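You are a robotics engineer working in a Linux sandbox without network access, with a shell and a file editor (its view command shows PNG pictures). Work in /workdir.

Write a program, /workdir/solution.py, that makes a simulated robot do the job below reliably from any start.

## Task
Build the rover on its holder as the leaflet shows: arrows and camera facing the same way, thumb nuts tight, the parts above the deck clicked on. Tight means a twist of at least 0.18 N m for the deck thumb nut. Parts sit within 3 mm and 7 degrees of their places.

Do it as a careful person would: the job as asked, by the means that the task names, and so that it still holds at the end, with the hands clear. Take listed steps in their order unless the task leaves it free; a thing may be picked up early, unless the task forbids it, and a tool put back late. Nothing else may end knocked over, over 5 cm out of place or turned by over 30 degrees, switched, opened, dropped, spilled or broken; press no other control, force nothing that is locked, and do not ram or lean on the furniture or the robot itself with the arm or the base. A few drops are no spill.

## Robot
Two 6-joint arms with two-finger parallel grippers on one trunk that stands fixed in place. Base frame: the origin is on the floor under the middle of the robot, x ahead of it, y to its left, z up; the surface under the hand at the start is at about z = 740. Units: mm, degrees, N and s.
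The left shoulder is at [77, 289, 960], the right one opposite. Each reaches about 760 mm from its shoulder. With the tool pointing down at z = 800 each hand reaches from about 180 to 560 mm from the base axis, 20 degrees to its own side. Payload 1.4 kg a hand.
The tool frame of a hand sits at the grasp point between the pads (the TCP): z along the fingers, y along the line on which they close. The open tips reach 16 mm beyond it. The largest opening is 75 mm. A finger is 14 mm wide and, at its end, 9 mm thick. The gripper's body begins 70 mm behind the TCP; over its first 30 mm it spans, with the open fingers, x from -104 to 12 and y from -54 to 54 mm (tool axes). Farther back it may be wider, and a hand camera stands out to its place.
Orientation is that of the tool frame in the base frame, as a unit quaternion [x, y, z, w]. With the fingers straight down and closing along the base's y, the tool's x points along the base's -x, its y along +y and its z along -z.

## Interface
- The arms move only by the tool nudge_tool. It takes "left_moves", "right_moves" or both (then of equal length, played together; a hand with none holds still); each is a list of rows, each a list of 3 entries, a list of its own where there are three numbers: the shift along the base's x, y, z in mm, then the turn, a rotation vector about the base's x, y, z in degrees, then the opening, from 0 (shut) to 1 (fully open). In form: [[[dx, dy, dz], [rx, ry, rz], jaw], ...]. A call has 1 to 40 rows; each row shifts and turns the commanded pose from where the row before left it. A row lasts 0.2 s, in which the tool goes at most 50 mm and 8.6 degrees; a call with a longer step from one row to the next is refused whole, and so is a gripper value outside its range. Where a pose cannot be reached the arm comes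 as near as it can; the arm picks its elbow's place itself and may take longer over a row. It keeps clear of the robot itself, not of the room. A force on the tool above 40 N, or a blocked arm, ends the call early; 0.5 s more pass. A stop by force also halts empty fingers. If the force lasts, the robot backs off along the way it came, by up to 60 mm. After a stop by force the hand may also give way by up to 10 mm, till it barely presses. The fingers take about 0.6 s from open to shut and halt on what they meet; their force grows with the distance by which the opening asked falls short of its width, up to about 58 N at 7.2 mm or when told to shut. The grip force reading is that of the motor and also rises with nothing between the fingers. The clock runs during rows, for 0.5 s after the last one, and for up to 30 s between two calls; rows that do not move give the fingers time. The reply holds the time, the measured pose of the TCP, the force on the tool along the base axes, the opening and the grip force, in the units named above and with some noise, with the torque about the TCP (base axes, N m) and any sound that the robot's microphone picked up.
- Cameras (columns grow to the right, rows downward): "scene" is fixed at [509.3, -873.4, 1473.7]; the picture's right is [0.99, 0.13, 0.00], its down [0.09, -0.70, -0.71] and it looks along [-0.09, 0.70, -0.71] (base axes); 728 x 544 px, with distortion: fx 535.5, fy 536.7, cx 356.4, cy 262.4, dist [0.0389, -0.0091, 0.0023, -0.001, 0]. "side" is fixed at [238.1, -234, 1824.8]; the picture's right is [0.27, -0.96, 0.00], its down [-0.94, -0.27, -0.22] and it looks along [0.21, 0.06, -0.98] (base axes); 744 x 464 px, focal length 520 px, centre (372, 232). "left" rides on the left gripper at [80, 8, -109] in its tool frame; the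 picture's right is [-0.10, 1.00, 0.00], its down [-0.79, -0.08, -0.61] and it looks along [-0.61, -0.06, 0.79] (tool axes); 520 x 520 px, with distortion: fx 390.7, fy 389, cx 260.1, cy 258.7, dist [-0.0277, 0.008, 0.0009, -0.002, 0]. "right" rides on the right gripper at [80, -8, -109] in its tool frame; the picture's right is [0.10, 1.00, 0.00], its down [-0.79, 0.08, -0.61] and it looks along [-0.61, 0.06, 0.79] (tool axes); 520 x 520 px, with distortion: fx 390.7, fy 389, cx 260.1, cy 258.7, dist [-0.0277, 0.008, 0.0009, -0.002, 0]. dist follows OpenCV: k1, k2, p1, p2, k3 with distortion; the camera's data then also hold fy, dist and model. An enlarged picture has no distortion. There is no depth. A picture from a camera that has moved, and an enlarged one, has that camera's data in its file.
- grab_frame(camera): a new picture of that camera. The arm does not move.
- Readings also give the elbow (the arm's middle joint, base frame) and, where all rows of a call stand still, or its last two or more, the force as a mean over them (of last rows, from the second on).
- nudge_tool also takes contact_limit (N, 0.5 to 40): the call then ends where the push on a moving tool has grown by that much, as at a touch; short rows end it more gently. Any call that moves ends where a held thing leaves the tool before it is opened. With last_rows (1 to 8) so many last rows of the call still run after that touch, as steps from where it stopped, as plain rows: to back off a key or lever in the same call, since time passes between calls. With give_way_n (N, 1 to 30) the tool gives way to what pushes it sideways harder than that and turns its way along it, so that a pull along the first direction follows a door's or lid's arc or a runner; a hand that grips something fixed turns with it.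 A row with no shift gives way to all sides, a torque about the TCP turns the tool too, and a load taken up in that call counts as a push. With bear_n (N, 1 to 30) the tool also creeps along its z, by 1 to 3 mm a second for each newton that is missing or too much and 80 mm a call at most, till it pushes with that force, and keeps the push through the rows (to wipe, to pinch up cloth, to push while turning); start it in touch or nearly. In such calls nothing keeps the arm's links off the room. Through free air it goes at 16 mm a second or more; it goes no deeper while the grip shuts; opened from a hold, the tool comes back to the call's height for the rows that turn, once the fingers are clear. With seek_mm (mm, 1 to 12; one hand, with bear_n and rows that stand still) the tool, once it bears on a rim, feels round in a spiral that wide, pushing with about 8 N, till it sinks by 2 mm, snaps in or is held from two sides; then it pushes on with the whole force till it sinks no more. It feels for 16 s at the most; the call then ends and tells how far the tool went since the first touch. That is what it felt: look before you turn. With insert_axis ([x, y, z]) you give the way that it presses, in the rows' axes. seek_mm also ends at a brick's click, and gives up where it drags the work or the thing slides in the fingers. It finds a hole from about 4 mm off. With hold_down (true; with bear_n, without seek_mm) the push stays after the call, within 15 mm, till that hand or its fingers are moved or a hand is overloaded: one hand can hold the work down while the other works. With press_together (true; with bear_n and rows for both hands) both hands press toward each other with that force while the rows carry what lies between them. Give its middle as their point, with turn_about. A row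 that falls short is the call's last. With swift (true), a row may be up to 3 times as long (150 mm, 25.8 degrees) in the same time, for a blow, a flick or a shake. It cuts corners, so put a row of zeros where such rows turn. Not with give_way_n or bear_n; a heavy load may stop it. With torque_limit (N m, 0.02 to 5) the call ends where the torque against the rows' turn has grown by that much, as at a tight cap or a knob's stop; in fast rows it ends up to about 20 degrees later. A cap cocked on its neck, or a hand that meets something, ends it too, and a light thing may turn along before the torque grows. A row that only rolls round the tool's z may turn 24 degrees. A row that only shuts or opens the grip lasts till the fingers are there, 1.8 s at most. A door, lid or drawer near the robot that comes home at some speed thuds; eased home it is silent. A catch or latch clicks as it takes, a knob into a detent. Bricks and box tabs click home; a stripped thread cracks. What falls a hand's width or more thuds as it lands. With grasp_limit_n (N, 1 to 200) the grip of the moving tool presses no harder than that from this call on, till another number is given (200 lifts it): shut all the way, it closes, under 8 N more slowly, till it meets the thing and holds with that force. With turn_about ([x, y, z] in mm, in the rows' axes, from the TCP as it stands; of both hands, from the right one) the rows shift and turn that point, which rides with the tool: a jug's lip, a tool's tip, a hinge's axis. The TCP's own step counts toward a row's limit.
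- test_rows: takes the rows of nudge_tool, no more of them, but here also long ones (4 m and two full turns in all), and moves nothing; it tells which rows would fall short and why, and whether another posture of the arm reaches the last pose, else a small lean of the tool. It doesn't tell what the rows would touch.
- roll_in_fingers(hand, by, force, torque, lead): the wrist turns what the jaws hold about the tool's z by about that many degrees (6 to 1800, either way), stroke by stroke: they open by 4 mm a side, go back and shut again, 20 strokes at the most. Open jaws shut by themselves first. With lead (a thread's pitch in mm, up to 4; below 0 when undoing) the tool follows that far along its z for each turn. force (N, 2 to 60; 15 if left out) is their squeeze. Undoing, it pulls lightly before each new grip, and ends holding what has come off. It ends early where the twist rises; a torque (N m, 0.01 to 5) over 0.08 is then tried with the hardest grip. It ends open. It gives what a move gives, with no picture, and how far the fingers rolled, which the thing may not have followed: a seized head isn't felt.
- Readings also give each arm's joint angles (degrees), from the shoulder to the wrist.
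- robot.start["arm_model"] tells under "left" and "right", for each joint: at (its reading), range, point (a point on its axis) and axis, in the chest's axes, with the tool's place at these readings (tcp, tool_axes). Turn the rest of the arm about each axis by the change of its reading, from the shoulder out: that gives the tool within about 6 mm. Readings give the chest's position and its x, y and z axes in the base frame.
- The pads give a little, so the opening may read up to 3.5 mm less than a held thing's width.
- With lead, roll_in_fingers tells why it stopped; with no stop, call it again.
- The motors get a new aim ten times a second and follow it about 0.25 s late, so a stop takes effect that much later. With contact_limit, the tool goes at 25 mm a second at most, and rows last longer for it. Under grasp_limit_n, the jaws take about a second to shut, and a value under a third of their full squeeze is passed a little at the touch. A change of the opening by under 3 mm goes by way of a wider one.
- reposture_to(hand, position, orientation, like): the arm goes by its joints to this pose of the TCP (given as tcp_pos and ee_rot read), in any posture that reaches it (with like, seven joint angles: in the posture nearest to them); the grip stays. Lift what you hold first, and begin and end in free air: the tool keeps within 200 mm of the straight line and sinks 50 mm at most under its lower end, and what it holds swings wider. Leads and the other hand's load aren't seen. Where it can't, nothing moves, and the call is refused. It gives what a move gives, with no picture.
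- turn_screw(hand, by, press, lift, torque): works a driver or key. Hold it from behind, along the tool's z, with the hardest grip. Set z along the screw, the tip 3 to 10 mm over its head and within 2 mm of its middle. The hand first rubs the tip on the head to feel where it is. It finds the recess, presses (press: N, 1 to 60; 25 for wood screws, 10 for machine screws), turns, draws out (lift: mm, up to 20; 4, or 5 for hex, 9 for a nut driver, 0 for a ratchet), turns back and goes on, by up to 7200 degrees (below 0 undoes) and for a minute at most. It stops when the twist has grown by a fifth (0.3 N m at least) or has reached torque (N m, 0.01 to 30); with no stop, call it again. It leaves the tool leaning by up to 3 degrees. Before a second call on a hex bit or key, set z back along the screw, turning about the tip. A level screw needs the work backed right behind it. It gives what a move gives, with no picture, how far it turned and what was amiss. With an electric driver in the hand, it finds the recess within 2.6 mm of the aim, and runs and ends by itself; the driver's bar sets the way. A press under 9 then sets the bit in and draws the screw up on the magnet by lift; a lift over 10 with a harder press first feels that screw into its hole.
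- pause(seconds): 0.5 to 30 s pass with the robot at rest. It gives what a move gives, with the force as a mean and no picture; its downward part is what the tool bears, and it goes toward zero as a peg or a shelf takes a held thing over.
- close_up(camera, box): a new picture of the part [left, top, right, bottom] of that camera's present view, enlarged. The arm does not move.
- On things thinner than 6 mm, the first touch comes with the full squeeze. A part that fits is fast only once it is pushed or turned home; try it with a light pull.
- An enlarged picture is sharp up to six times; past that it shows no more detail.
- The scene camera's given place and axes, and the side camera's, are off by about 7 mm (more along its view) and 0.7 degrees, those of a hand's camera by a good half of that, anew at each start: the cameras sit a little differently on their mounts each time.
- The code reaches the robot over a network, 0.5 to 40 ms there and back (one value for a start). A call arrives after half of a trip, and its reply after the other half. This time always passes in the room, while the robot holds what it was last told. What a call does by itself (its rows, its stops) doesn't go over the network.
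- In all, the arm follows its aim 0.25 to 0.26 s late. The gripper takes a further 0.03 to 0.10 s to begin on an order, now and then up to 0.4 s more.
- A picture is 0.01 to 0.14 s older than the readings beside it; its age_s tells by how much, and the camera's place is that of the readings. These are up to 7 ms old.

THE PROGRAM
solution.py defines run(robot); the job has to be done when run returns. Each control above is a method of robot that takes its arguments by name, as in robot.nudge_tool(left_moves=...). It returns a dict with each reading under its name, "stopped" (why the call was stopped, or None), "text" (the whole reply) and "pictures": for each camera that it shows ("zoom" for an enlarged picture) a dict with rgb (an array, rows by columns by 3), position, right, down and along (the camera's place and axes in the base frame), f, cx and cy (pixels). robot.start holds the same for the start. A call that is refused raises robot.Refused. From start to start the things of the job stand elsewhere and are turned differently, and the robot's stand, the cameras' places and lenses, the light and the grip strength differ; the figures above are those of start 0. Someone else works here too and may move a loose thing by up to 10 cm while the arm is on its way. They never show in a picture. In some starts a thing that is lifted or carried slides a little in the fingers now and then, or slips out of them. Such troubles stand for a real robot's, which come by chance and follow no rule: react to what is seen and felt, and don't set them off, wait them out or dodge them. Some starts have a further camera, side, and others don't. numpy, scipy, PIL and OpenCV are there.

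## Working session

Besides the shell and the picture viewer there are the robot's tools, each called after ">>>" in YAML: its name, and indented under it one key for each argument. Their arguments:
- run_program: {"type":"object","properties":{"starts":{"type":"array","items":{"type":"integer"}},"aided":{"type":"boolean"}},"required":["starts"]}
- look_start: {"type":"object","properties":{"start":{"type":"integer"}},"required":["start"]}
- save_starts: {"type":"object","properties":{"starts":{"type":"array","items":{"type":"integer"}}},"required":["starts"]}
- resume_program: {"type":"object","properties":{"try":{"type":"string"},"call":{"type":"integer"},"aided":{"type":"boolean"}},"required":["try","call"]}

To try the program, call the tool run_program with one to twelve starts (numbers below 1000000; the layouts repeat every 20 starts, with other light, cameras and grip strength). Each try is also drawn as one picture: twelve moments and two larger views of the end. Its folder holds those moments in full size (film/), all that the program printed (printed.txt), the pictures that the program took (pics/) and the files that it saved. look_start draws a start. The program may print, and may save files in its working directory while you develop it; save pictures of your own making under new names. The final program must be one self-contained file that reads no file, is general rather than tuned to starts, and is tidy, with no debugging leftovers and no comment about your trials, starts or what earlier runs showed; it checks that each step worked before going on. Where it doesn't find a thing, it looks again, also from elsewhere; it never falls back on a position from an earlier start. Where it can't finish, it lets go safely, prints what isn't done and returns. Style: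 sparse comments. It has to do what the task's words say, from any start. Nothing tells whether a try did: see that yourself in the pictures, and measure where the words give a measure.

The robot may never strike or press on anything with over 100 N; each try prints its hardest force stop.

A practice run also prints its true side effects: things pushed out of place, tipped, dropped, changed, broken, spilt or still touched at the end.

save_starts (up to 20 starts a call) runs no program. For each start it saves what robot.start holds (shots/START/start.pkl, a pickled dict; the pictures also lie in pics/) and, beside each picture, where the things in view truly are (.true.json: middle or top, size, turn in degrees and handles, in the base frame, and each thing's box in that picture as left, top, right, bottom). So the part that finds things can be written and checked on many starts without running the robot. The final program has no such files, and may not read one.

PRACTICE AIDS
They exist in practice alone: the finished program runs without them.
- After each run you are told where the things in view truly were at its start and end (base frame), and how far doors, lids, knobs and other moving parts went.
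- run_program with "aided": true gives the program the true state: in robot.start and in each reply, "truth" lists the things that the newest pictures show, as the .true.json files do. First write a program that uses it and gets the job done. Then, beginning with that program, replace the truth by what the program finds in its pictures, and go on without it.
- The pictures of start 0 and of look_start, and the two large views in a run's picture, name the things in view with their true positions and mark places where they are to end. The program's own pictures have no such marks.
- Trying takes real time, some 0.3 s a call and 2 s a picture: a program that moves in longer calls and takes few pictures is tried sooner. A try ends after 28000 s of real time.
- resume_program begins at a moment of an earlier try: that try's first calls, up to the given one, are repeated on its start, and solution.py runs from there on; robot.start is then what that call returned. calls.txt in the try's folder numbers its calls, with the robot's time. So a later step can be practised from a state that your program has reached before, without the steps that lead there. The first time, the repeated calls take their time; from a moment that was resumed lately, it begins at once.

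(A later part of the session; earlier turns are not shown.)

```bash
cd /workdir && cat src/70_skills.py src/75_fit_in.py
```

```text
# ---------------------------------------------------------------- taking and leaving things

def centred(hold, grasp):
    """The nearest pose in the hand that the closed fingers allow."""
    off = pose_twist(hold @ grasp)
    return twist_pose(off * [1, 0, 1, 0, 1, 0]) @ inv(grasp)


def close(A, B, shift, turn):
    off = pose_twist(inv(A) @ B)
    return norm(off[:3]) < shift and norm(off[3:]) < turn


class Handler(Seeker):
    def approach(self, move):
        """Bring the open hand over the thing and look; gives the move as it can be made from there."""
        arm, thing = move.arm, move.thing
        self.use(arm)
        for _ in range(3):
            above = shifted(thing.T @ move.grasp, move.way_in + 22 * UP)
            arm.jaw = min(move.opening + 10, SPAN)
            if not self.travel(arm, arm.nearest_joints(above[None])[0]):
                break
            self.locate(arm, thing)
            better = best_move([arm], Site(self.world, thing, thing.T, way_out(self.world, thing), above), move.end)
            if better is None:
                break
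            move = better
            if close(above, shifted(thing.T @ move.grasp, move.way_in + 22 * UP), 22, 18):
                return move
        thing.fail(thing.T @ move.grasp)
        return None

    def reach(self, move):
        """Lower the fingers round the thing; tells whether they stand well."""
        arm, thing = move.arm, move.thing
        arm.jaw = move.opening
        arm.glide([shifted(thing.T @ move.grasp, share * move.way_in) for share in (1, 0.7, 0.35)], 50)
        for tolerance in (0, 1, 1.3, 1.8):
            view, others = self.look(arm), self.world.bodies(thing.middle, 110, [thing])
            prior = information(thing.T, (3, 3, 0.5 if thing.kind is not DRIVE else 1), (1, 1, 2), about=thing.shape.centre)
            fit = refine(view, thing.shape, thing.T, prior, grounded(thing.kind, thing.T), others, (12, 8, 5, 4, 3, 2.5))
            off = pose_twist(inv(arm.tool) @ fit.T @ move.grasp)
            say('at grasp', off, fit.found, fit.match, view=view, item=(thing.shape, fit.T))
            if fit.found < 0.35 or fit.match < 0.4 or arm.stopped or tolerance and off[2] > 7:
                return False
            thing.T = fit.T
            if np.all(np.abs(off) < tolerance * np.array([2, 2.2, 2, 2.5, 4, 2.5])):
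                return True
            arm.glide([thing.T @ move.grasp], 25)
        return False

    def grip(self, move):
        """Close the fingers on the thing; tells whether the hand has it."""
        move = self.approach(move)
        if move is None:
            return False
        arm, thing = move.arm, move.thing
        if self.reach(move):
            self.hold = centred(inv(arm.tool) @ thing.T, move.grasp)
            arm.set_jaw(0)
            say('closed', arm.gap - move.width)
            if -4.5 < arm.gap - move.width < 3:
                self.held, self.move = thing, move
                arm.load = (WEIGHTS.get(thing.kind, 0.15), apply(self.hold, thing.shape.centre))
                return True
            arm.set_jaw(move.opening)
        thing.fail(thing.T @ move.grasp)
        arm.glide([shifted(arm.tool, move.way_in)])
        return False

    def take(self, move):
        """Pick the thing up; tells whether the hand has it."""
        if not self.grip(move):
            return False
        self.active.glide([shifted(self.active.tool, shift) for shift in self.move.start.way_out], hold=0)
        self.check_grip()
        return True

    def drag(self, thing):
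        """Draw a thing that no hand can take into the open, but not a button by its cap; tells whether that could be done."""
        if thing.kind is BUTTON and thing.T[2, 2] > 0.7:
            return False
        plan = best_drag(self.world, self.arms, thing, self.chassis.T)
        for _ in range(3):
            if plan is None:
                return False
            arm, tool, way_in, shift = plan
            self.use(arm)
            arm.jaw, above = 0.0, shifted(tool, way_in + 14 * UP)
            say('== drag', thing.kind.name, thing.middle, arm.name, arm.rough_joints(tool), shift, arm.robot.t)
            self.travel(arm, arm.nearest_joints(above[None])[0])
            self.locate(arm, thing)
            plan = best_drag(self.world, [arm], thing, self.chassis.T, tool)
            if plan and close(above, shifted(plan[1], plan[2] + 14 * UP), 25, 20):
                break
        else:
            return False
        arm, tool, way_in, shift = plan
        arm.glide([shifted(tool, share * way_in) for share in (1, 0.4)], 40)
        before = thing.middle
        self.world.refit(self.look(arm), thing, 8)
        tool = shifted(tool, thing.middle - before)
        arm.glide([shifted(tool, 4 * UP), shifted(tool, -5 * UP)], 20)
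        say('pressed', arm.tool[:3, 3] - tool[:3, 3], view=self.look(arm), item=(thing.shape, thing.T))
        path = np.linspace(0, 1, 2 + int(norm(shift) / 5))[1:, None] * shift
        arm.rub(pose(arm.tool[:3, 3] + path, tool[:3, :3]), apply(tool, [0, 0, 16]), 3.5)
        moved = arm.tool[:3, 3] - tool[:3, 3]
        say('dragged', arm.tool[:3, 3] - tool[:3, 3], shift)
        arm.glide([shifted(arm.tool, way_in), shifted(arm.tool, way_in + 14 * UP)])
        thing.T = shifted(thing.T, moved * [1, 1, 0] * (1 if moved[2] > -5 else 0.2))
        thing.failures, thing.misses = thing.failures + [tool], 0
        self.locate(arm, thing)
        return True

    def check_grip(self):
        arm, thing = self.active, self.held
        thing.T = arm.tool @ self.hold
        if arm.gap < self.move.width - 7:
            self.held, arm.load = None, NO_LOAD
            raise self.lose(thing)

    def carry(self, T):
        """Bring the held thing to a pose, or as near to it as the arm can."""
        arm = self.active
        self.travel(arm, arm.nearest_joints((T @ inv(self.hold))[None])[0])
        self.check_grip()

    def lower(self, goal, heights, speed):
        """Move the held thing straight through some heights over its goal; gives its offset from that."""
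        self.active.glide([shifted(goal, z * UP) @ inv(self.hold) for z in heights], speed, point=goal[:3, 3])
        self.check_grip()
        off = np.r_[self.held.T[:3, 3] - goal[:3, 3], pose_twist(inv(goal) @ self.held.T)[3:]]
        say('   at', off)
        return off

    def measure_hold(self, view):
        """Find how the thing sits in the fingers now; tells whether the view showed that."""
        arm, thing, grasp = self.active, self.held, self.move.grasp
        tool, others = arm.tool, self.world.bodies(thing.middle, 60, [thing])

        def pulled(hold, sideways=3.0):
            T, across = tool @ centred(hold, grasp), unit(np.cross(tool[:3, 1], UP))
            axes = np.c_[across, tool[:3, 1], np.cross(across, tool[:3, 1])]
            prior = information(T, (sideways, 0.6, 3), (0.8, 4, 0.8), axes, apply(grasp, [0, 0, 9]))
            return refine(view, thing.shape, tool @ hold, prior, T, others, (10, 7, 5, 4, 3, 2.5))

        fit = pulled(self.hold, 0.4 if thing.shape.radius < 30 else 3)
        if fit.found < 0.62:
            turns = pose((0, 0, 9)) @ pose(R=spin(1, np.arange(-48, 49, 6))) @ pose((0, 0, -9))
            poses = slide(view, thing.shape, tool @ turns @ self.hold, 14, level=False)[:4]
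            other = max((pulled(inv(tool) @ T) for T in poses), key=lambda f: f.found)
            fit = other if other.found > max(fit.found + 0.08, 0.5) else fit
        say('hold', pose_twist(inv(tool) @ fit.T @ grasp), fit.found, fit.match, fit.seen, view=view, item=(thing.shape, fit.T))
        if fit.found > 0.35:
            self.hold, thing.T = inv(tool) @ fit.T, fit.T
        return fit.found > 0.35

    def as_held(self):
        """The grasp that the hand really has."""
        return Grasps(self.held.kind, [inv(self.hold)], [self.move.width], [0])

    def open_hand(self):
        arm = self.active
        arm.load = NO_LOAD
        arm.relax()
        arm.set_jaw(self.move.release)
        self.held = None

    def let_go(self):
        self.open_hand()
        self.active.glide([shifted(self.active.tool, self.move.way_back)])

    def put_down(self, planned=True):
        """Leave the held thing on the table: where the move meant it to go if that can be, else at the nearest free place."""
        arm, thing, move = self.active, self.held, self.move
        for _ in range(3):
            if not planned:
                site = resting_site(self.world, arm, thing, self.chassis.T, self.as_held())
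                if site is None:
                    raise Unfinished(f'there is no place to put the {thing.kind.name} down')
                move.end_at(site, 0, inv(self.hold))
            before = self.hold
            self.carry(shifted(move.goal, 30 * UP))
            self.measure_hold(self.look(arm))
            planned = close(before, self.hold, 6, 6)
            if planned:
                break
        self.lower(move.goal, (16, -7), 30)
        self.let_go()
        thing.T, thing.misses = pose(np.r_[thing.T[:2, 3], move.goal[2, 3]], move.goal[:3, :3]), 0


# ---------------------------------------------------------------- fitting parts

TIGHT = 0.34


class Fitter(Handler):
    def sight(self, view, base, goal):
        """The goal as this arm must reach for it, going by where the view shows its base."""
        others = self.world.bodies(base.middle, 60, [base])
        prior = information(base.T, (3, 3, 2), (0.4, 0.4, 0.6), about=apply(inv(base.T), goal[:3, 3]))
        fit = refine(view, base.shape, base.T, prior, blockers=others, reaches=(12, 9, 6, 4, 3, 2.5), count=500)
        if fit.found < 0.45:
            T = slide(view, base.shape, [base.T], 9, others)[0]
            other = refine(view, base.shape, T, prior, base.T, others, (9, 6, 4, 3, 2.5), 500)
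            fit = max(fit, other, key=lambda f: f.found)
        say('base', pose_twist(inv(goal) @ fit.T @ inv(base.T) @ goal), fit.found, fit.seen, view=view, item=(base.shape, fit.T))
        return fit.T @ inv(base.T) @ goal if fit.found > 0.3 else None

    def rehearse(self, step, base, move):
        """Sight the base from where the hand will hold a part that hides it."""
        arm = move.arm
        self.travel(arm, arm.nearest_joints(shifted(move.goal @ move.grasp, step.hover * UP)[None])[0])
        goal = self.sight(self.look(arm), base, move.goal)
        if goal is not None:
            move.end = step.site(self.world, move.thing, goal, favoured=goal @ move.grasp)

    def goal_in(self, view, base):
        return self.move.goal if self.held.kind is DECK else self.sight(view, base, self.move.goal)

    def line_up(self, step, base):
        """Hold the thing over its seat and measure both; gives the goal, or None if this grasp will not do."""
        arm, thing, move = self.active, self.held, self.move
        for _ in range(3):
            if not close(thing.T, shifted(move.goal, step.hover * UP), 9, 4):
                self.carry(shifted(move.goal, step.hover * UP))
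            view = self.look(arm)
            if not self.measure_hold(view):
                return None
            site = step.site(self.world, thing, move.end.T, favoured=move.goal @ inv(self.hold), grasps=self.as_held())
            if move.end_at(site, 0, inv(self.hold)) == np.inf:
                return None
            if close(thing.T, shifted(move.goal, step.hover * UP), 12, 9):
                return self.goal_in(view, base)
        return None

    def insert(self, step, base):
        """Put the held thing into its seat and make it fast; tells whether that worked."""
        arm, thing = self.active, self.held
        for attempt in range(5):
            goal = self.line_up(step, base)
            if goal is None:
                return False
            arm.sounds = ''
            off = self.lower(shifted(goal, OFFSET(step, attempt)), (step.depth + 10, step.depth - 8), 25)
            rim = off[2] - step.depth
            entered = off[2] < step.entered and norm(off[:2]) < 4.5
            if not entered and rim < 7:
                entered = self.feel_for_hole(step, goal) or step.kind is NUT
            if entered and self.make_fast(step, base, goal):
                return True
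            self.withdraw(step, goal)
            if abs(rim) < 5 and thing.shape.radius < 30:
                self.hold = inv(arm.tool) @ shifted(thing.T, self.misjudged(0.7 * rim))
        return False

    def make_fast(self, step, base, goal):
        finish = {NUT: self.screw, BUTTON: self.twist_on}.get(step.kind, self.press_home)
        return finish(step, base, pose(np.r_[self.held.T[:2, 3], goal[2, 3]], goal[:3, :3]))

    def withdraw(self, step, goal):
        self.active.relax()
        self.lower(pose(np.r_[self.held.T[:2, 3], goal[2, 3]], self.held.T[:3, :3]), [step.hover], 60)

    def misjudged(self, height):
        """Where the held thing really is if it touches so much too high: the camera errs along its line of sight."""
        sight = self.held.middle - (self.active.tool @ self.active.camera)[:3, 3]
        return -height * sight / min(sight[2], -0.5 * norm(sight))

    def feel_for_hole(self, step, goal):
        """Slide the held thing round on the rim in a widening spiral; tells whether it dropped in."""
        arm, thing = self.active, self.held
        rim = thing.T[2, 3]
        if BUILTIN(step):
            arm.seek(6, 4)
            self.check_grip()
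            say('   seek', thing.T[:3, 3] - goal[:3, 3], rim - goal[2, 3])
            return thing.T[2, 3] < rim - step.drop
        middle = goal[:3, 3] - self.misjudged(np.clip(rim - goal[2, 3] - step.depth, -4, 4) / 2) * (thing.shape.radius < 30)
        for turns in np.arange(0, 3, 0.5)[:, None] + np.linspace(0, 0.5, 7)[1:]:
            points = np.r_[middle[:2], rim] + spin(2, -360 * turns)[:, :, 0] * (0.8 + 1.3 * turns[:, None])
            arm.rub(pose(points, goal[:3, :3]) @ inv(self.hold), middle, 3.0)
            self.check_grip()
            say('   rub', thing.T[:3, 3] - goal[:3, 3], points[-1] - goal[:3, 3])
            if thing.T[2, 3] < rim - step.drop:
                return True
        return False

    def press_home(self, step, base, goal):
        """Guide the entered thing down and press it in; on the deck it must click and bear a light pull."""
        arm, thing = self.active, self.held
        for height in (step.depth - 22, -1):
            if -2 < height < thing.T[2, 3] - goal[2, 3] - 4:
                off = self.lower(goal, [height], 35)
                if off[2] > height + 5.5 or norm(off[:2]) > 4.5:
                    return False
        for force in (4,) if step.base is CHASSIS else (7, 11, 16):
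            if 'snap' not in arm.sounds:
                arm.push(-force * UP, goal[:3, 3])
                self.check_grip()
        if not self.seated(base):
            return False
        return step.base is CHASSIS or self.bears_pull(goal)

    def bears_pull(self, goal):
        arm = self.active
        arm.relax()
        before = arm.tool[2, 3]
        arm.glide([shifted(arm.tool, 7 * UP)], 20)
        self.check_grip()
        rise = arm.tool[2, 3] - before
        say('pull', rise, arm.sounds)
        arm.relax()
        return rise < 3.5

    def seated(self, base):
        view = self.look(self.active)
        self.measure_hold(view)
        goal = self.goal_in(view, base)
        off = pose_twist(inv(self.move.goal if goal is None else goal) @ self.held.T)
        say('seated', off)
        return norm(off[:2]) < 6 and off[2] < (8 if self.held.kind is SPACER else 3.2) and norm(off[3:5]) < 4

    def arc(self, goal, grasp):
        """Joint angles for the longest clockwise turn about the goal's axis, in steps of 3 degrees."""
        arm, site = self.active, self.move.end
        tools = goal @ pose(R=spin(2, np.arange(240, -241, -3.0))) @ grasp
        q = arm.joints_for(tools)
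        room = hand_room(tools, self.move.width + 12, site.fine, site.coarse)
        ends = np.r_[-1, np.nonzero((leeway(q) < 3) | (q[:, 2] < SUPPLE - 3) | (room < min(1, room[80] - 0.5)))[0], len(q)]
        return q[ends[ends < 80].max() + 1:ends[ends > 80].min()]

    def ahead(self, arc):
        """What is left of an arc."""
        return arc[np.argmin(np.abs(arc[:, 5] - self.active.q[5])) + 1:]

    def twist_on(self, step, base, goal):
        """Turn the button on its peg until its square socket drops over that."""
        for turn in range(0, 106, 7):
            aim = goal @ flat(0, 0, 0, -turn)
            if leeway(self.active.joints_for(aim @ inv(self.hold))) < 1:
                break
            if self.lower(aim, [1], 25)[2] < 3.2:
                return self.press_home(step, base, aim)
        return False

    def screw(self, step, base, goal):
        """Start the nut on its thread, then run it down stroke by stroke and tighten it."""
        arm, move = self.active, self.move
        stroke = arm.paced(self.ahead(self.arc(self.held.T, inv(self.hold))), 90)
        arm.follow(stroke, 2, joint_torques(arm.side, stroke, -3 * UP, goal[:3, 3]), torque_limit=0.15)
        self.check_grip()
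        say('started', self.held.T[:3, 3] - goal[:3, 3], len(stroke))
        if not self.bears_pull(goal):
            return False
        goal = pose(np.r_[self.held.T[:2, 3], goal[2, 3]], goal[:3, :3])
        self.held.T, turned = goal, 0
        arc = self.arc(shifted(goal, 2 * UP), move.grasp)
        while turned < 3600:
            self.open_hand()
            arm.refresh(250)
            arm.go(arc[len(arc) - len(self.ahead(arc)) - 1::-1], 100)
            arm.set_jaw(0)
            say('regrip', arm.gap - move.width, turned, (arm.tool @ inv(move.grasp))[:3, 3] - goal[:3, 3])
            if abs(arm.gap - move.width) > 5:
                self.let_go()
                raise self.lose(move.thing)
            turned += 3 * len(arc)
            while len(self.ahead(arc)) > 2 and not arm.go(self.ahead(arc), 100 if turned < 1800 else 70, torque_limit=0.1):
                if self.tighten(arc):
                    return True
            say('stroke', 100 * arm.torque)
        raise Unfinished('a thumb nut did not get tight')

    def tighten(self, arc):
        """Turn on in small steps while the nut resists; tells whether it is tight."""
        arm = self.active
        for count, q in enumerate(self.ahead(arc)):
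            arm.follow([q], hold=3)
            say('tighten', arm.q[5], arm.aim[5] - arm.q[5], 100 * arm.torque, arm.gap)
            if arm.torque[2] > TIGHT:
                return True
            if count > 2 and arm.torque[2] < 0.12:
                break
        return False
```

```bash
cd /workdir && cat src/80_main.py src/55_steps.py src/65_seek.py; cat /tmp/stub.py; cat tools/harness.py
```

```text
# ---------------------------------------------------------------- the job

class Job(Fitter):
    def base_of(self, step):
        return self.chassis if step.base is CHASSIS else self.fitted[step.base, 0]

    def open_seats(self, step):
        return {k: self.base_of(step).T @ seat for k, seat in enumerate(step.seats) if (step.kind, k) not in self.fitted}

    def foresee(self, step):
        """The parts as they will sit by the time of a step, and that step's seats."""
        bases, parts = {CHASSIS: self.chassis.T}, []
        for earlier in STEPS:
            seats = bases[earlier.base] @ np.array(earlier.seats)
            if earlier is step:
                return parts, seats
            bases[earlier.kind] = seats[0]
            parts += [Thing(earlier.kind, T) for T in seats]

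    def set_aside(self, thing):
        """Bring a thing to a place where the rover will not be in the way; tells whether there was a way to."""
        step = next(step for step in STEPS if step.kind is thing.kind)
        parts, seats = self.foresee(step)
        later, start = self.world.changed([], parts), Site(self.world, thing, thing.T, way_out(self.world, thing))
        move = thing.misses < 3 and staged_move(later, self.arms, thing, start, step.site(later, thing, seats[0]), self.chassis.T)
        if not move:
            return self.drag(thing)
        say('== aside', thing.kind.name, thing.middle, move.arm.name, move.cost, move.goal[:3, 3], self.arms[0].robot.t)
        if self.take(move):
            self.put_down()
        return True

    def missing(self, kind):
        return KIT.get(kind, 1) - sum(fitted is kind for fitted, _ in self.fitted) - len(self.world.loose(kind))

    def make_room(self, step):
        """Find a step's parts, and bring out those that the growing rover would put beyond the hands."""
        world, kinds = self.world, [earlier.kind for earlier in STEPS[:STEPS.index(step)]]
        if self.missing(step.kind) > 0:
            self.hunt(step.kind, KIT.get(step.kind, 1), dropped=False)
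        for _ in range(7):
            checkpoint(self, step)
            later = world.changed([t for t in world.things if t.loose and t.kind in kinds], self.foresee(step)[0])
            hemmed = [t for t in world.loose(step.kind)
                      if norm(t.middle - self.chassis.middle) < NEAR and not takeable(later, self.arms, t)]
            try:
                if not any(map(self.set_aside, hemmed)):
                    return
            except Lost as lost:
                self.recover(*lost.args)

    def recover(self, thing):
        say('LOST', thing.kind.name, thing.middle)
        if self.missing(thing.kind) > 0:
            self.hunt(thing.kind, len(self.world.loose(thing.kind)) + 1, thing.middle)

    def free(self, things):
        """Change the place of one of the things, or else of a neighbour that may be in the way."""
        neighbours = [other for thing in things for other in self.world.near(thing.middle, 60, things) if other.loose]
        if not any(map(self.drag, things)) and not any(map(self.set_aside, neighbours)):
            raise Unfinished(f'a {things[0].kind.name} lies where no hand can take it')

    def advance(self, step):
        """Fit one part, or at least bring it where it can be fitted from."""
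        world, base, seats = self.world, self.base_of(step), self.open_seats(step)
        if not world.loose(step.kind) and not self.hunt(step.kind, 1):
            raise Unfinished(f'a {step.kind.name} was not found')
        things = world.loose(step.kind)
        move, k = half_done(world, self.arms, step, things, seats)
        started = move is not None
        if not started:
            move, k = choose(world, self.arms, step, things, seats, self.chassis.T)
            if move is None or move.thing.misses > 2:
                return self.free(things if move is None else [move.thing])
        thing = move.thing
        say('==', step.kind.name, thing.middle, move.arm.name, 'seat', k, move.cost, angle((thing.T @ move.grasp)[:3, 2], -UP), angle((move.goal @ move.grasp)[:3, 2], -UP), self.arms[0].robot.t, started)
        if step.kind is DECK and k is not None:
            self.rehearse(step, base, move)
        if not (self.grip(move) if started else self.take(move)):
            return None
        if k is None:
            return self.put_down()
        if started and self.finish_off(step, base) or self.insert(step, base):
            self.let_go()
            thing.T, thing.loose, self.fitted[step.kind, k] = seats[k], False, thing
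            return None
        thing.failures.append(self.move.goal @ self.move.grasp)
        return self.put_down(planned=False)

    def finish_off(self, step, base):
        """Make a part fast that was found on its seat, or else lift it off that."""
        move, self.active.sounds = self.move, ''
        move.goal = min(move.goal @ step.kind.twins, key=lambda T: norm(pose_twist(inv(T) @ self.held.T)[3:]))
        if self.make_fast(step, base, move.goal):
            return True
        self.withdraw(step, move.goal)
        return False

    def inspect(self, plate):
        """Look over the parts on a plate, and count out again those that are not in their seats."""
        world = self.world
        unseen = {key: t for key, t in self.fitted.items() if t.middle[2] > plate.T[2, 3] and t is not plate}
        for view in self.peer(plate.middle + 20 * UP, 300, 6):
            T = self.sight(view, plate, plate.T)
            for key, thing in list(unseen.items()) if T is not None else ():
                seat = T @ inv(plate.T) @ thing.T
                fit = refine(view, thing.shape, seat, information(seat, 1.5, 1.5), blockers=world.bodies(thing.middle, 130, [thing]))
                say('inspect', thing.kind.name, pose_twist(inv(seat) @ fit.T), fit.found, fit.match, fit.seen, view=view, item=(thing.shape, fit.T))
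                if fit.found > 0.45 and fit.match > 0.55 and fit.seen > 0.4 and close(seat, fit.T, 3.5, 6):
                    del unseen[key]
            if not unseen:
                break
        for key in unseen:
            say('NOT SEATED', key[0].name)
            world.things.remove(self.fitted.pop(key))
        return not unseen

    def carry_out(self, step):
        for _ in range(10 + 6 * len(step.seats)):
            checkpoint(self, step)
            if not self.open_seats(step):
                return
            try:
                self.advance(step)
            except Lost as lost:
                self.recover(*lost.args)
        raise Unfinished(f'the {step.kind.name} could not be fitted')

    def build(self):
        for step in STEPS[1:]:
            self.make_room(step)
        for steps in (STEPS[:3], STEPS[3:]):
            for _ in range(3):
                for step in steps:
                    self.carry_out(step)
                if self.inspect(self.fitted.get((DECK, 0), self.chassis)):
                    break
            else:
                raise Unfinished('not all parts were seen in their seats')
# ---------------------------------------------------------------- the leaflet's steps

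class Step:
    """Where the parts of a kind sit on their base, how deep they go in, and below what height they are surely in."""

    def __init__(self, kind, base, seats, depth, entered, **limits):
        self.kind, self.base, self.seats, self.depth, self.entered = kind, base, seats, depth, entered
        self.drop = min(depth - entered, 3)
        self.hover, self.limits = depth + 22, {'steepest': 50, 'ease': 32, 'care': 1.4, **limits}

    def site(self, world, thing, T, **options):
        return Site(world, thing, T, [(self.depth + 12) * UP], **self.limits, **options)


STEPS = [
    Step(BATTERY, CHASSIS, [flat(0, -3.9, 0)], 8, 4.2),
    Step(DRIVE, CHASSIS, [flat(0, 0, 0, 120 * k) @ flat(0, 72.2, 0) for k in range(3)], 7.6, 4),
    Step(SPACER, CHASSIS, [pose(at) for at in STUDS], STUD_TOP, STUD_TOP - 5.5),
    Step(DECK, CHASSIS, [flat(0, 0, DECK_TOP)], 13.3, 8.5, ease=20),
    Step(NUT, DECK, [pose(at) for at in STUDS], 9.3, 7.8, ease=22, least_bend=SUPPLE, turning=True),
    Step(BUTTON, DECK, [flat(50, -22, 0)], 10, 8, ease=22, least_bend=SUPPLE, turning=True),
    Step(BOARD, DECK, [flat(0, 52, 4)], 7, 3.2),
    Step(MAST, DECK, [flat(0, -2, 0)], 23, 18),
    Step(CAMERA, MAST, [flat(0, 0, 86.2)], 9, 5),
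]


def choose(world, arms, step, things, seats, rover):
    """The next Move toward filling one of the seats, and the seat's number if it ends there."""
    starts = {thing: Site(world, thing, thing.T, way_out(world, thing)) for thing in things}
    ends = {(thing, k): step.site(world, thing, T) for thing in things for k, T in seats.items()}
    best, limit = (None, None), np.inf
    for (thing, k), end in ends.items():
        move = best_move(arms, starts[thing], end, limit)
        if move:
            best, limit = (move, k), move.cost
    for thing in sorted(things, key=lambda t: min(starts[t].effort(arm).min() for arm in arms)):
        if limit < 2.2:
            break
        k = min(seats, key=lambda k: min(ends[thing, k].effort(arm).min() for arm in arms))
        move = staged_move(world, arms, thing, starts[thing], ends[thing, k], rover)
        if move and move.cost + 0.6 < limit:
            return move, None
    return best


def half_done(world, arms, step, things, seats):
    """A Move for a part that already lies on one of the seats, and that seat's number."""
    for thing, (k, seat) in itertools.product(things, seats.items()):
        offs = pose_twist(inv(seat) @ thing.T @ step.kind.twins)
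        if np.any((norm(offs[:, :2]) < 6) & (np.abs(offs[:, 2] - step.depth / 2) < step.depth / 2 + 6) & (norm(offs[:, 3:]) < 15)):
            return best_move(arms, step.site(world, thing, thing.T), step.site(world, thing, seat)), k
    return None, None


# ---------------------------------------------------------------- finding things again

class Lost(Exception):
    """A part is not where it was thought to be; it is the Thing as last known."""


class Seeker(Surveyor):
    def look(self, arm, point=None, radius=None):
        return Shot(arm, point, radius).view()

    def peer(self, point, distance, count):
        """Views of a point from some different sides."""
        for arm in sorted(self.arms, key=lambda a: norm(a.home[:3, 3] - point) - 150 * (a is self.active)):
            choices = arm.vantages(point, distance, slants=(10, 25, 40, 52), rise=13)
            choices = choices[arm.tool_at(choices)[:, 2, 3] > TABLE + 0.4 * distance]
            if len(choices) and len(choices := self.roomy(arm, choices)):
                for q in spread(choices, count, arm.q):
                    self.travel(arm, q)
                    yield self.look(arm)
                return

    def lose(self, thing):
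        self.world.things.remove(thing)
        return Lost(thing)

    def locate(self, arm, thing):
        """Look at a thing and at its neighbours."""
        world, view = self.world, self.look(arm)
        fit = world.refit(view, thing, 16)
        if not confirming(fit) and (fit.seen > 0.25 or fit.wooden > 0.7):
            floor = TABLE + max(clearance(thing.kind, grounded(thing.kind, thing.T)), 0)
            fit = search(view, thing.kind, thing.middle, 30, world.bodies(thing.middle, 130, [thing]), True, floor)
            say('search', fit.found, fit.match, fit.seen, view=view, item=(thing.shape, fit.T))
            if not convincing(fit):
                raise self.lose(thing)
            thing.T = fit.T
        world.review(view, [t for t in world.near(thing.middle, 70, [thing]) if t.loose or t.kind is REST])

    def hunting_views(self, kind, last):
        """Views of ever less likely places for a missing part."""
        if last is not None:
            yield from self.peer(np.r_[last[:2], TABLE], 340, 3)
        for shift in (-10, 8):
            doubts = [spot for spot in self.world.doubts if spot[2][kind.colour] > 0.12]
            for place, _, _ in sorted(doubts, key=lambda spot: -spot[2][kind.colour])[:5]:
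                yield from self.peer(np.r_[place, TABLE], 240, 1)
            for arm in self.arms:
                yield from (shot.view() for shot in self.sweep(arm, shift))
            for way in range(shift, 360 + shift, 60):
                yield from self.peer(apply(self.chassis.T, spin(2, way) @ [110, 0, -28]), 280, 1)

    def hunt(self, kind, count, last=None, dropped=True):
        """Look round until so many loose parts of the kind are known; tells whether they are."""
        world, views = self.world, []
        for view in self.hunting_views(kind, last):
            views.append(view)
            say('hunt', kind.name, view=view)
            world.review(view, [t for t in world.near(view.T[:3, 3], 400) if t.loose], [kind])
            if kind is DECK:
                world.find_plate(views[-3:], DECK)
            elif dropped and len(world.loose(kind)) < count:
                world.notice_aloft(view, kind, self.fitted.get((DECK, 0), self.chassis))
            if len(world.loose(kind)) >= count:
                return True
        return False


import sys; sys.path[:0]=['/workdir','/workdir/tools']
from harness import *
import resource
def run(robot):
    lib.BUILTIN=lambda step:START%2==1
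    job=begin(robot); plain=Job.carry_out
    def carry_out(self,step):
        try: plain(self,step)
        except Exception as e:
            print('FAILED',step.kind.name,e if isinstance(e,Unfinished) else traceback.format_exc()[-450:]); say('FAILED',traceback.format_exc())
            if step.kind in (SPACER,DECK,MAST): raise Unfinished('dev end')
            if self.held:
                try: self.put_down(planned=False)
                except Exception: self.let_go()
            elif self.active: self.active.set_jaw(40); self.active.glide([shifted(self.active.tool,40*UP)])
            step.seats=[]
    Job.carry_out=carry_out
    try:
        job.build(); job.travel(job.active,PARK); print('DONE')
    except Unfinished as e: print('UNFINISHED',e)
    except Exception: print(traceback.format_exc()[-500:])
    finish(); print('rss',resource.getrusage(0).ru_maxrss//1024)
import sys,os,pickle,copyreg,time,json,traceback,io
import lib
from lib import *
np.set_printoptions(suppress=True,precision=2,linewidth=170)
NAMED={k:v for k,v in vars(lib).items() if isinstance(v,Kind)}
NAMED.update({k+'.shape':v.shape for k,v in list(NAMED.items())})
IDS={id(v):k for k,v in NAMED.items()}
class Pk(pickle.Pickler):
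    def persistent_id(self,o):
        if isinstance(o,Spy): return 'robot'
        return IDS.get(id(o))
def dump(o,f):
    with open(f,'wb') as h: Pk(h).dump(o)
def load(f,robot=None):
    class U(pickle.Unpickler):
        def persistent_load(self,k): return robot if k=='robot' else NAMED[k]
    return U(open(f,'rb')).load()
class Spy:
    def __init__(s,robot,n=0): s.r=robot; s.n=n; s.start=robot.start; s.Refused=robot.Refused; s.t=robot.start.get('time',0); s.log=[]
    def __getattr__(s,k):
        f=getattr(s.r,k)
        def g(**kw):
            s.n+=1; r=f(**kw); s.t=r.get('time',s.t); s.last=r if 'left_tcp_pos' in r else s.last
            s.log.append((s.n,k,kw,{a:b for a,b in r.items() if a!='pictures'}))
            if k not in('close_up','grab_frame') and heard(r['text']): say(k,'TEXT',heard(r['text']))
            return r
        return g
CUR={}
START=int(os.getcwd().split('start')[1]) if '_start' in os.getcwd() else None
def fmt(x):
    if isinstance(x,np.ndarray): return '['+' '.join(f'{v:.1f}' for v in x.ravel())+']'
    return f'{x:.2f}' if isinstance(x,(float,np.floating)) else str(x)
def say(*a,view=None,item=None):
    spy=CUR.get('spy'); n=spy.n if spy else 0; line=f'{n} '+' '.join(map(fmt,a))
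    if 'log' in CUR: CUR['log'].write(line+'\n'); CUR['log'].flush()
    else: print(line)
    if view is not None and spy:
        os.makedirs('views',exist_ok=True); V=CUR.setdefault('view',[None,[]])
        if V[0] is not view: V[:]=[view,[]]
        V[1].append((line,item)); dump((dict(rgb=view.rgb,f=view.f[0],fy=view.f[1],cx=view.c[0]+.5,cy=view.c[1]+.5),view.T,view.wood,view.blockers,V[1]),f'views/{n}.pkl')
def checkpoint(job,step=None):
    if 'spy' in CUR: dump(job,f"ck{CUR['spy'].n}.pkl")
def heard(t): return ' '.join(l for l in t.split('\n') if not l.startswith(('left_','right_','left joints','right joints','time','chest','stops so')))[:400]
lib.heard=heard; lib.say=say; lib.checkpoint=checkpoint
def getview(run,n):
    p,T,w,bl,items=load(f'/workdir/runs/{run}/views/{n}.pkl'); return View(p,T,w,bl),items
def begin(robot):
    """a Job, fresh or from the checkpoint named in /workdir/resume.txt (run call)"""
    CUR['log']=open('say.txt','w')
    if robot.start['time']>0:
        run,n=[l.split() for l in open('/workdir/resume.txt') if l.split()[0].endswith(f'start{START}')][-1]; spy=CUR['spy']=Spy(robot,int(n)); f=f'/workdir/runs/{run}/ck{n}.pkl'
        if os.path.exists(f): job=load(f,spy)
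        else:
            job=load(f"/tmp/w{run.split('start')[1]}.pkl",spy)
        job.__class__=Job; job.__dict__.setdefault('fitted',{}); job.__dict__.setdefault('held',None); job.__dict__.setdefault('hold',None)
        for a in job.arms:
            a.robot=spy; a.sounds=''; a.read(robot.start); a.__dict__.pop('sag',None); a.__dict__.setdefault('load',(0.,np.zeros(3)))
    else:
        spy=CUR['spy']=Spy(robot); job=Job(spy); job.survey()
    return job
def finish():
    spy=CUR['spy']; dump(spy.log,'calls.pkl'); print('calls',spy.n,'cpu',round(time.process_time()))
lib.NEAR=260; lib.OFFSET=lambda step,attempt:np.zeros(3); lib.BUILTIN=lambda step:False
```

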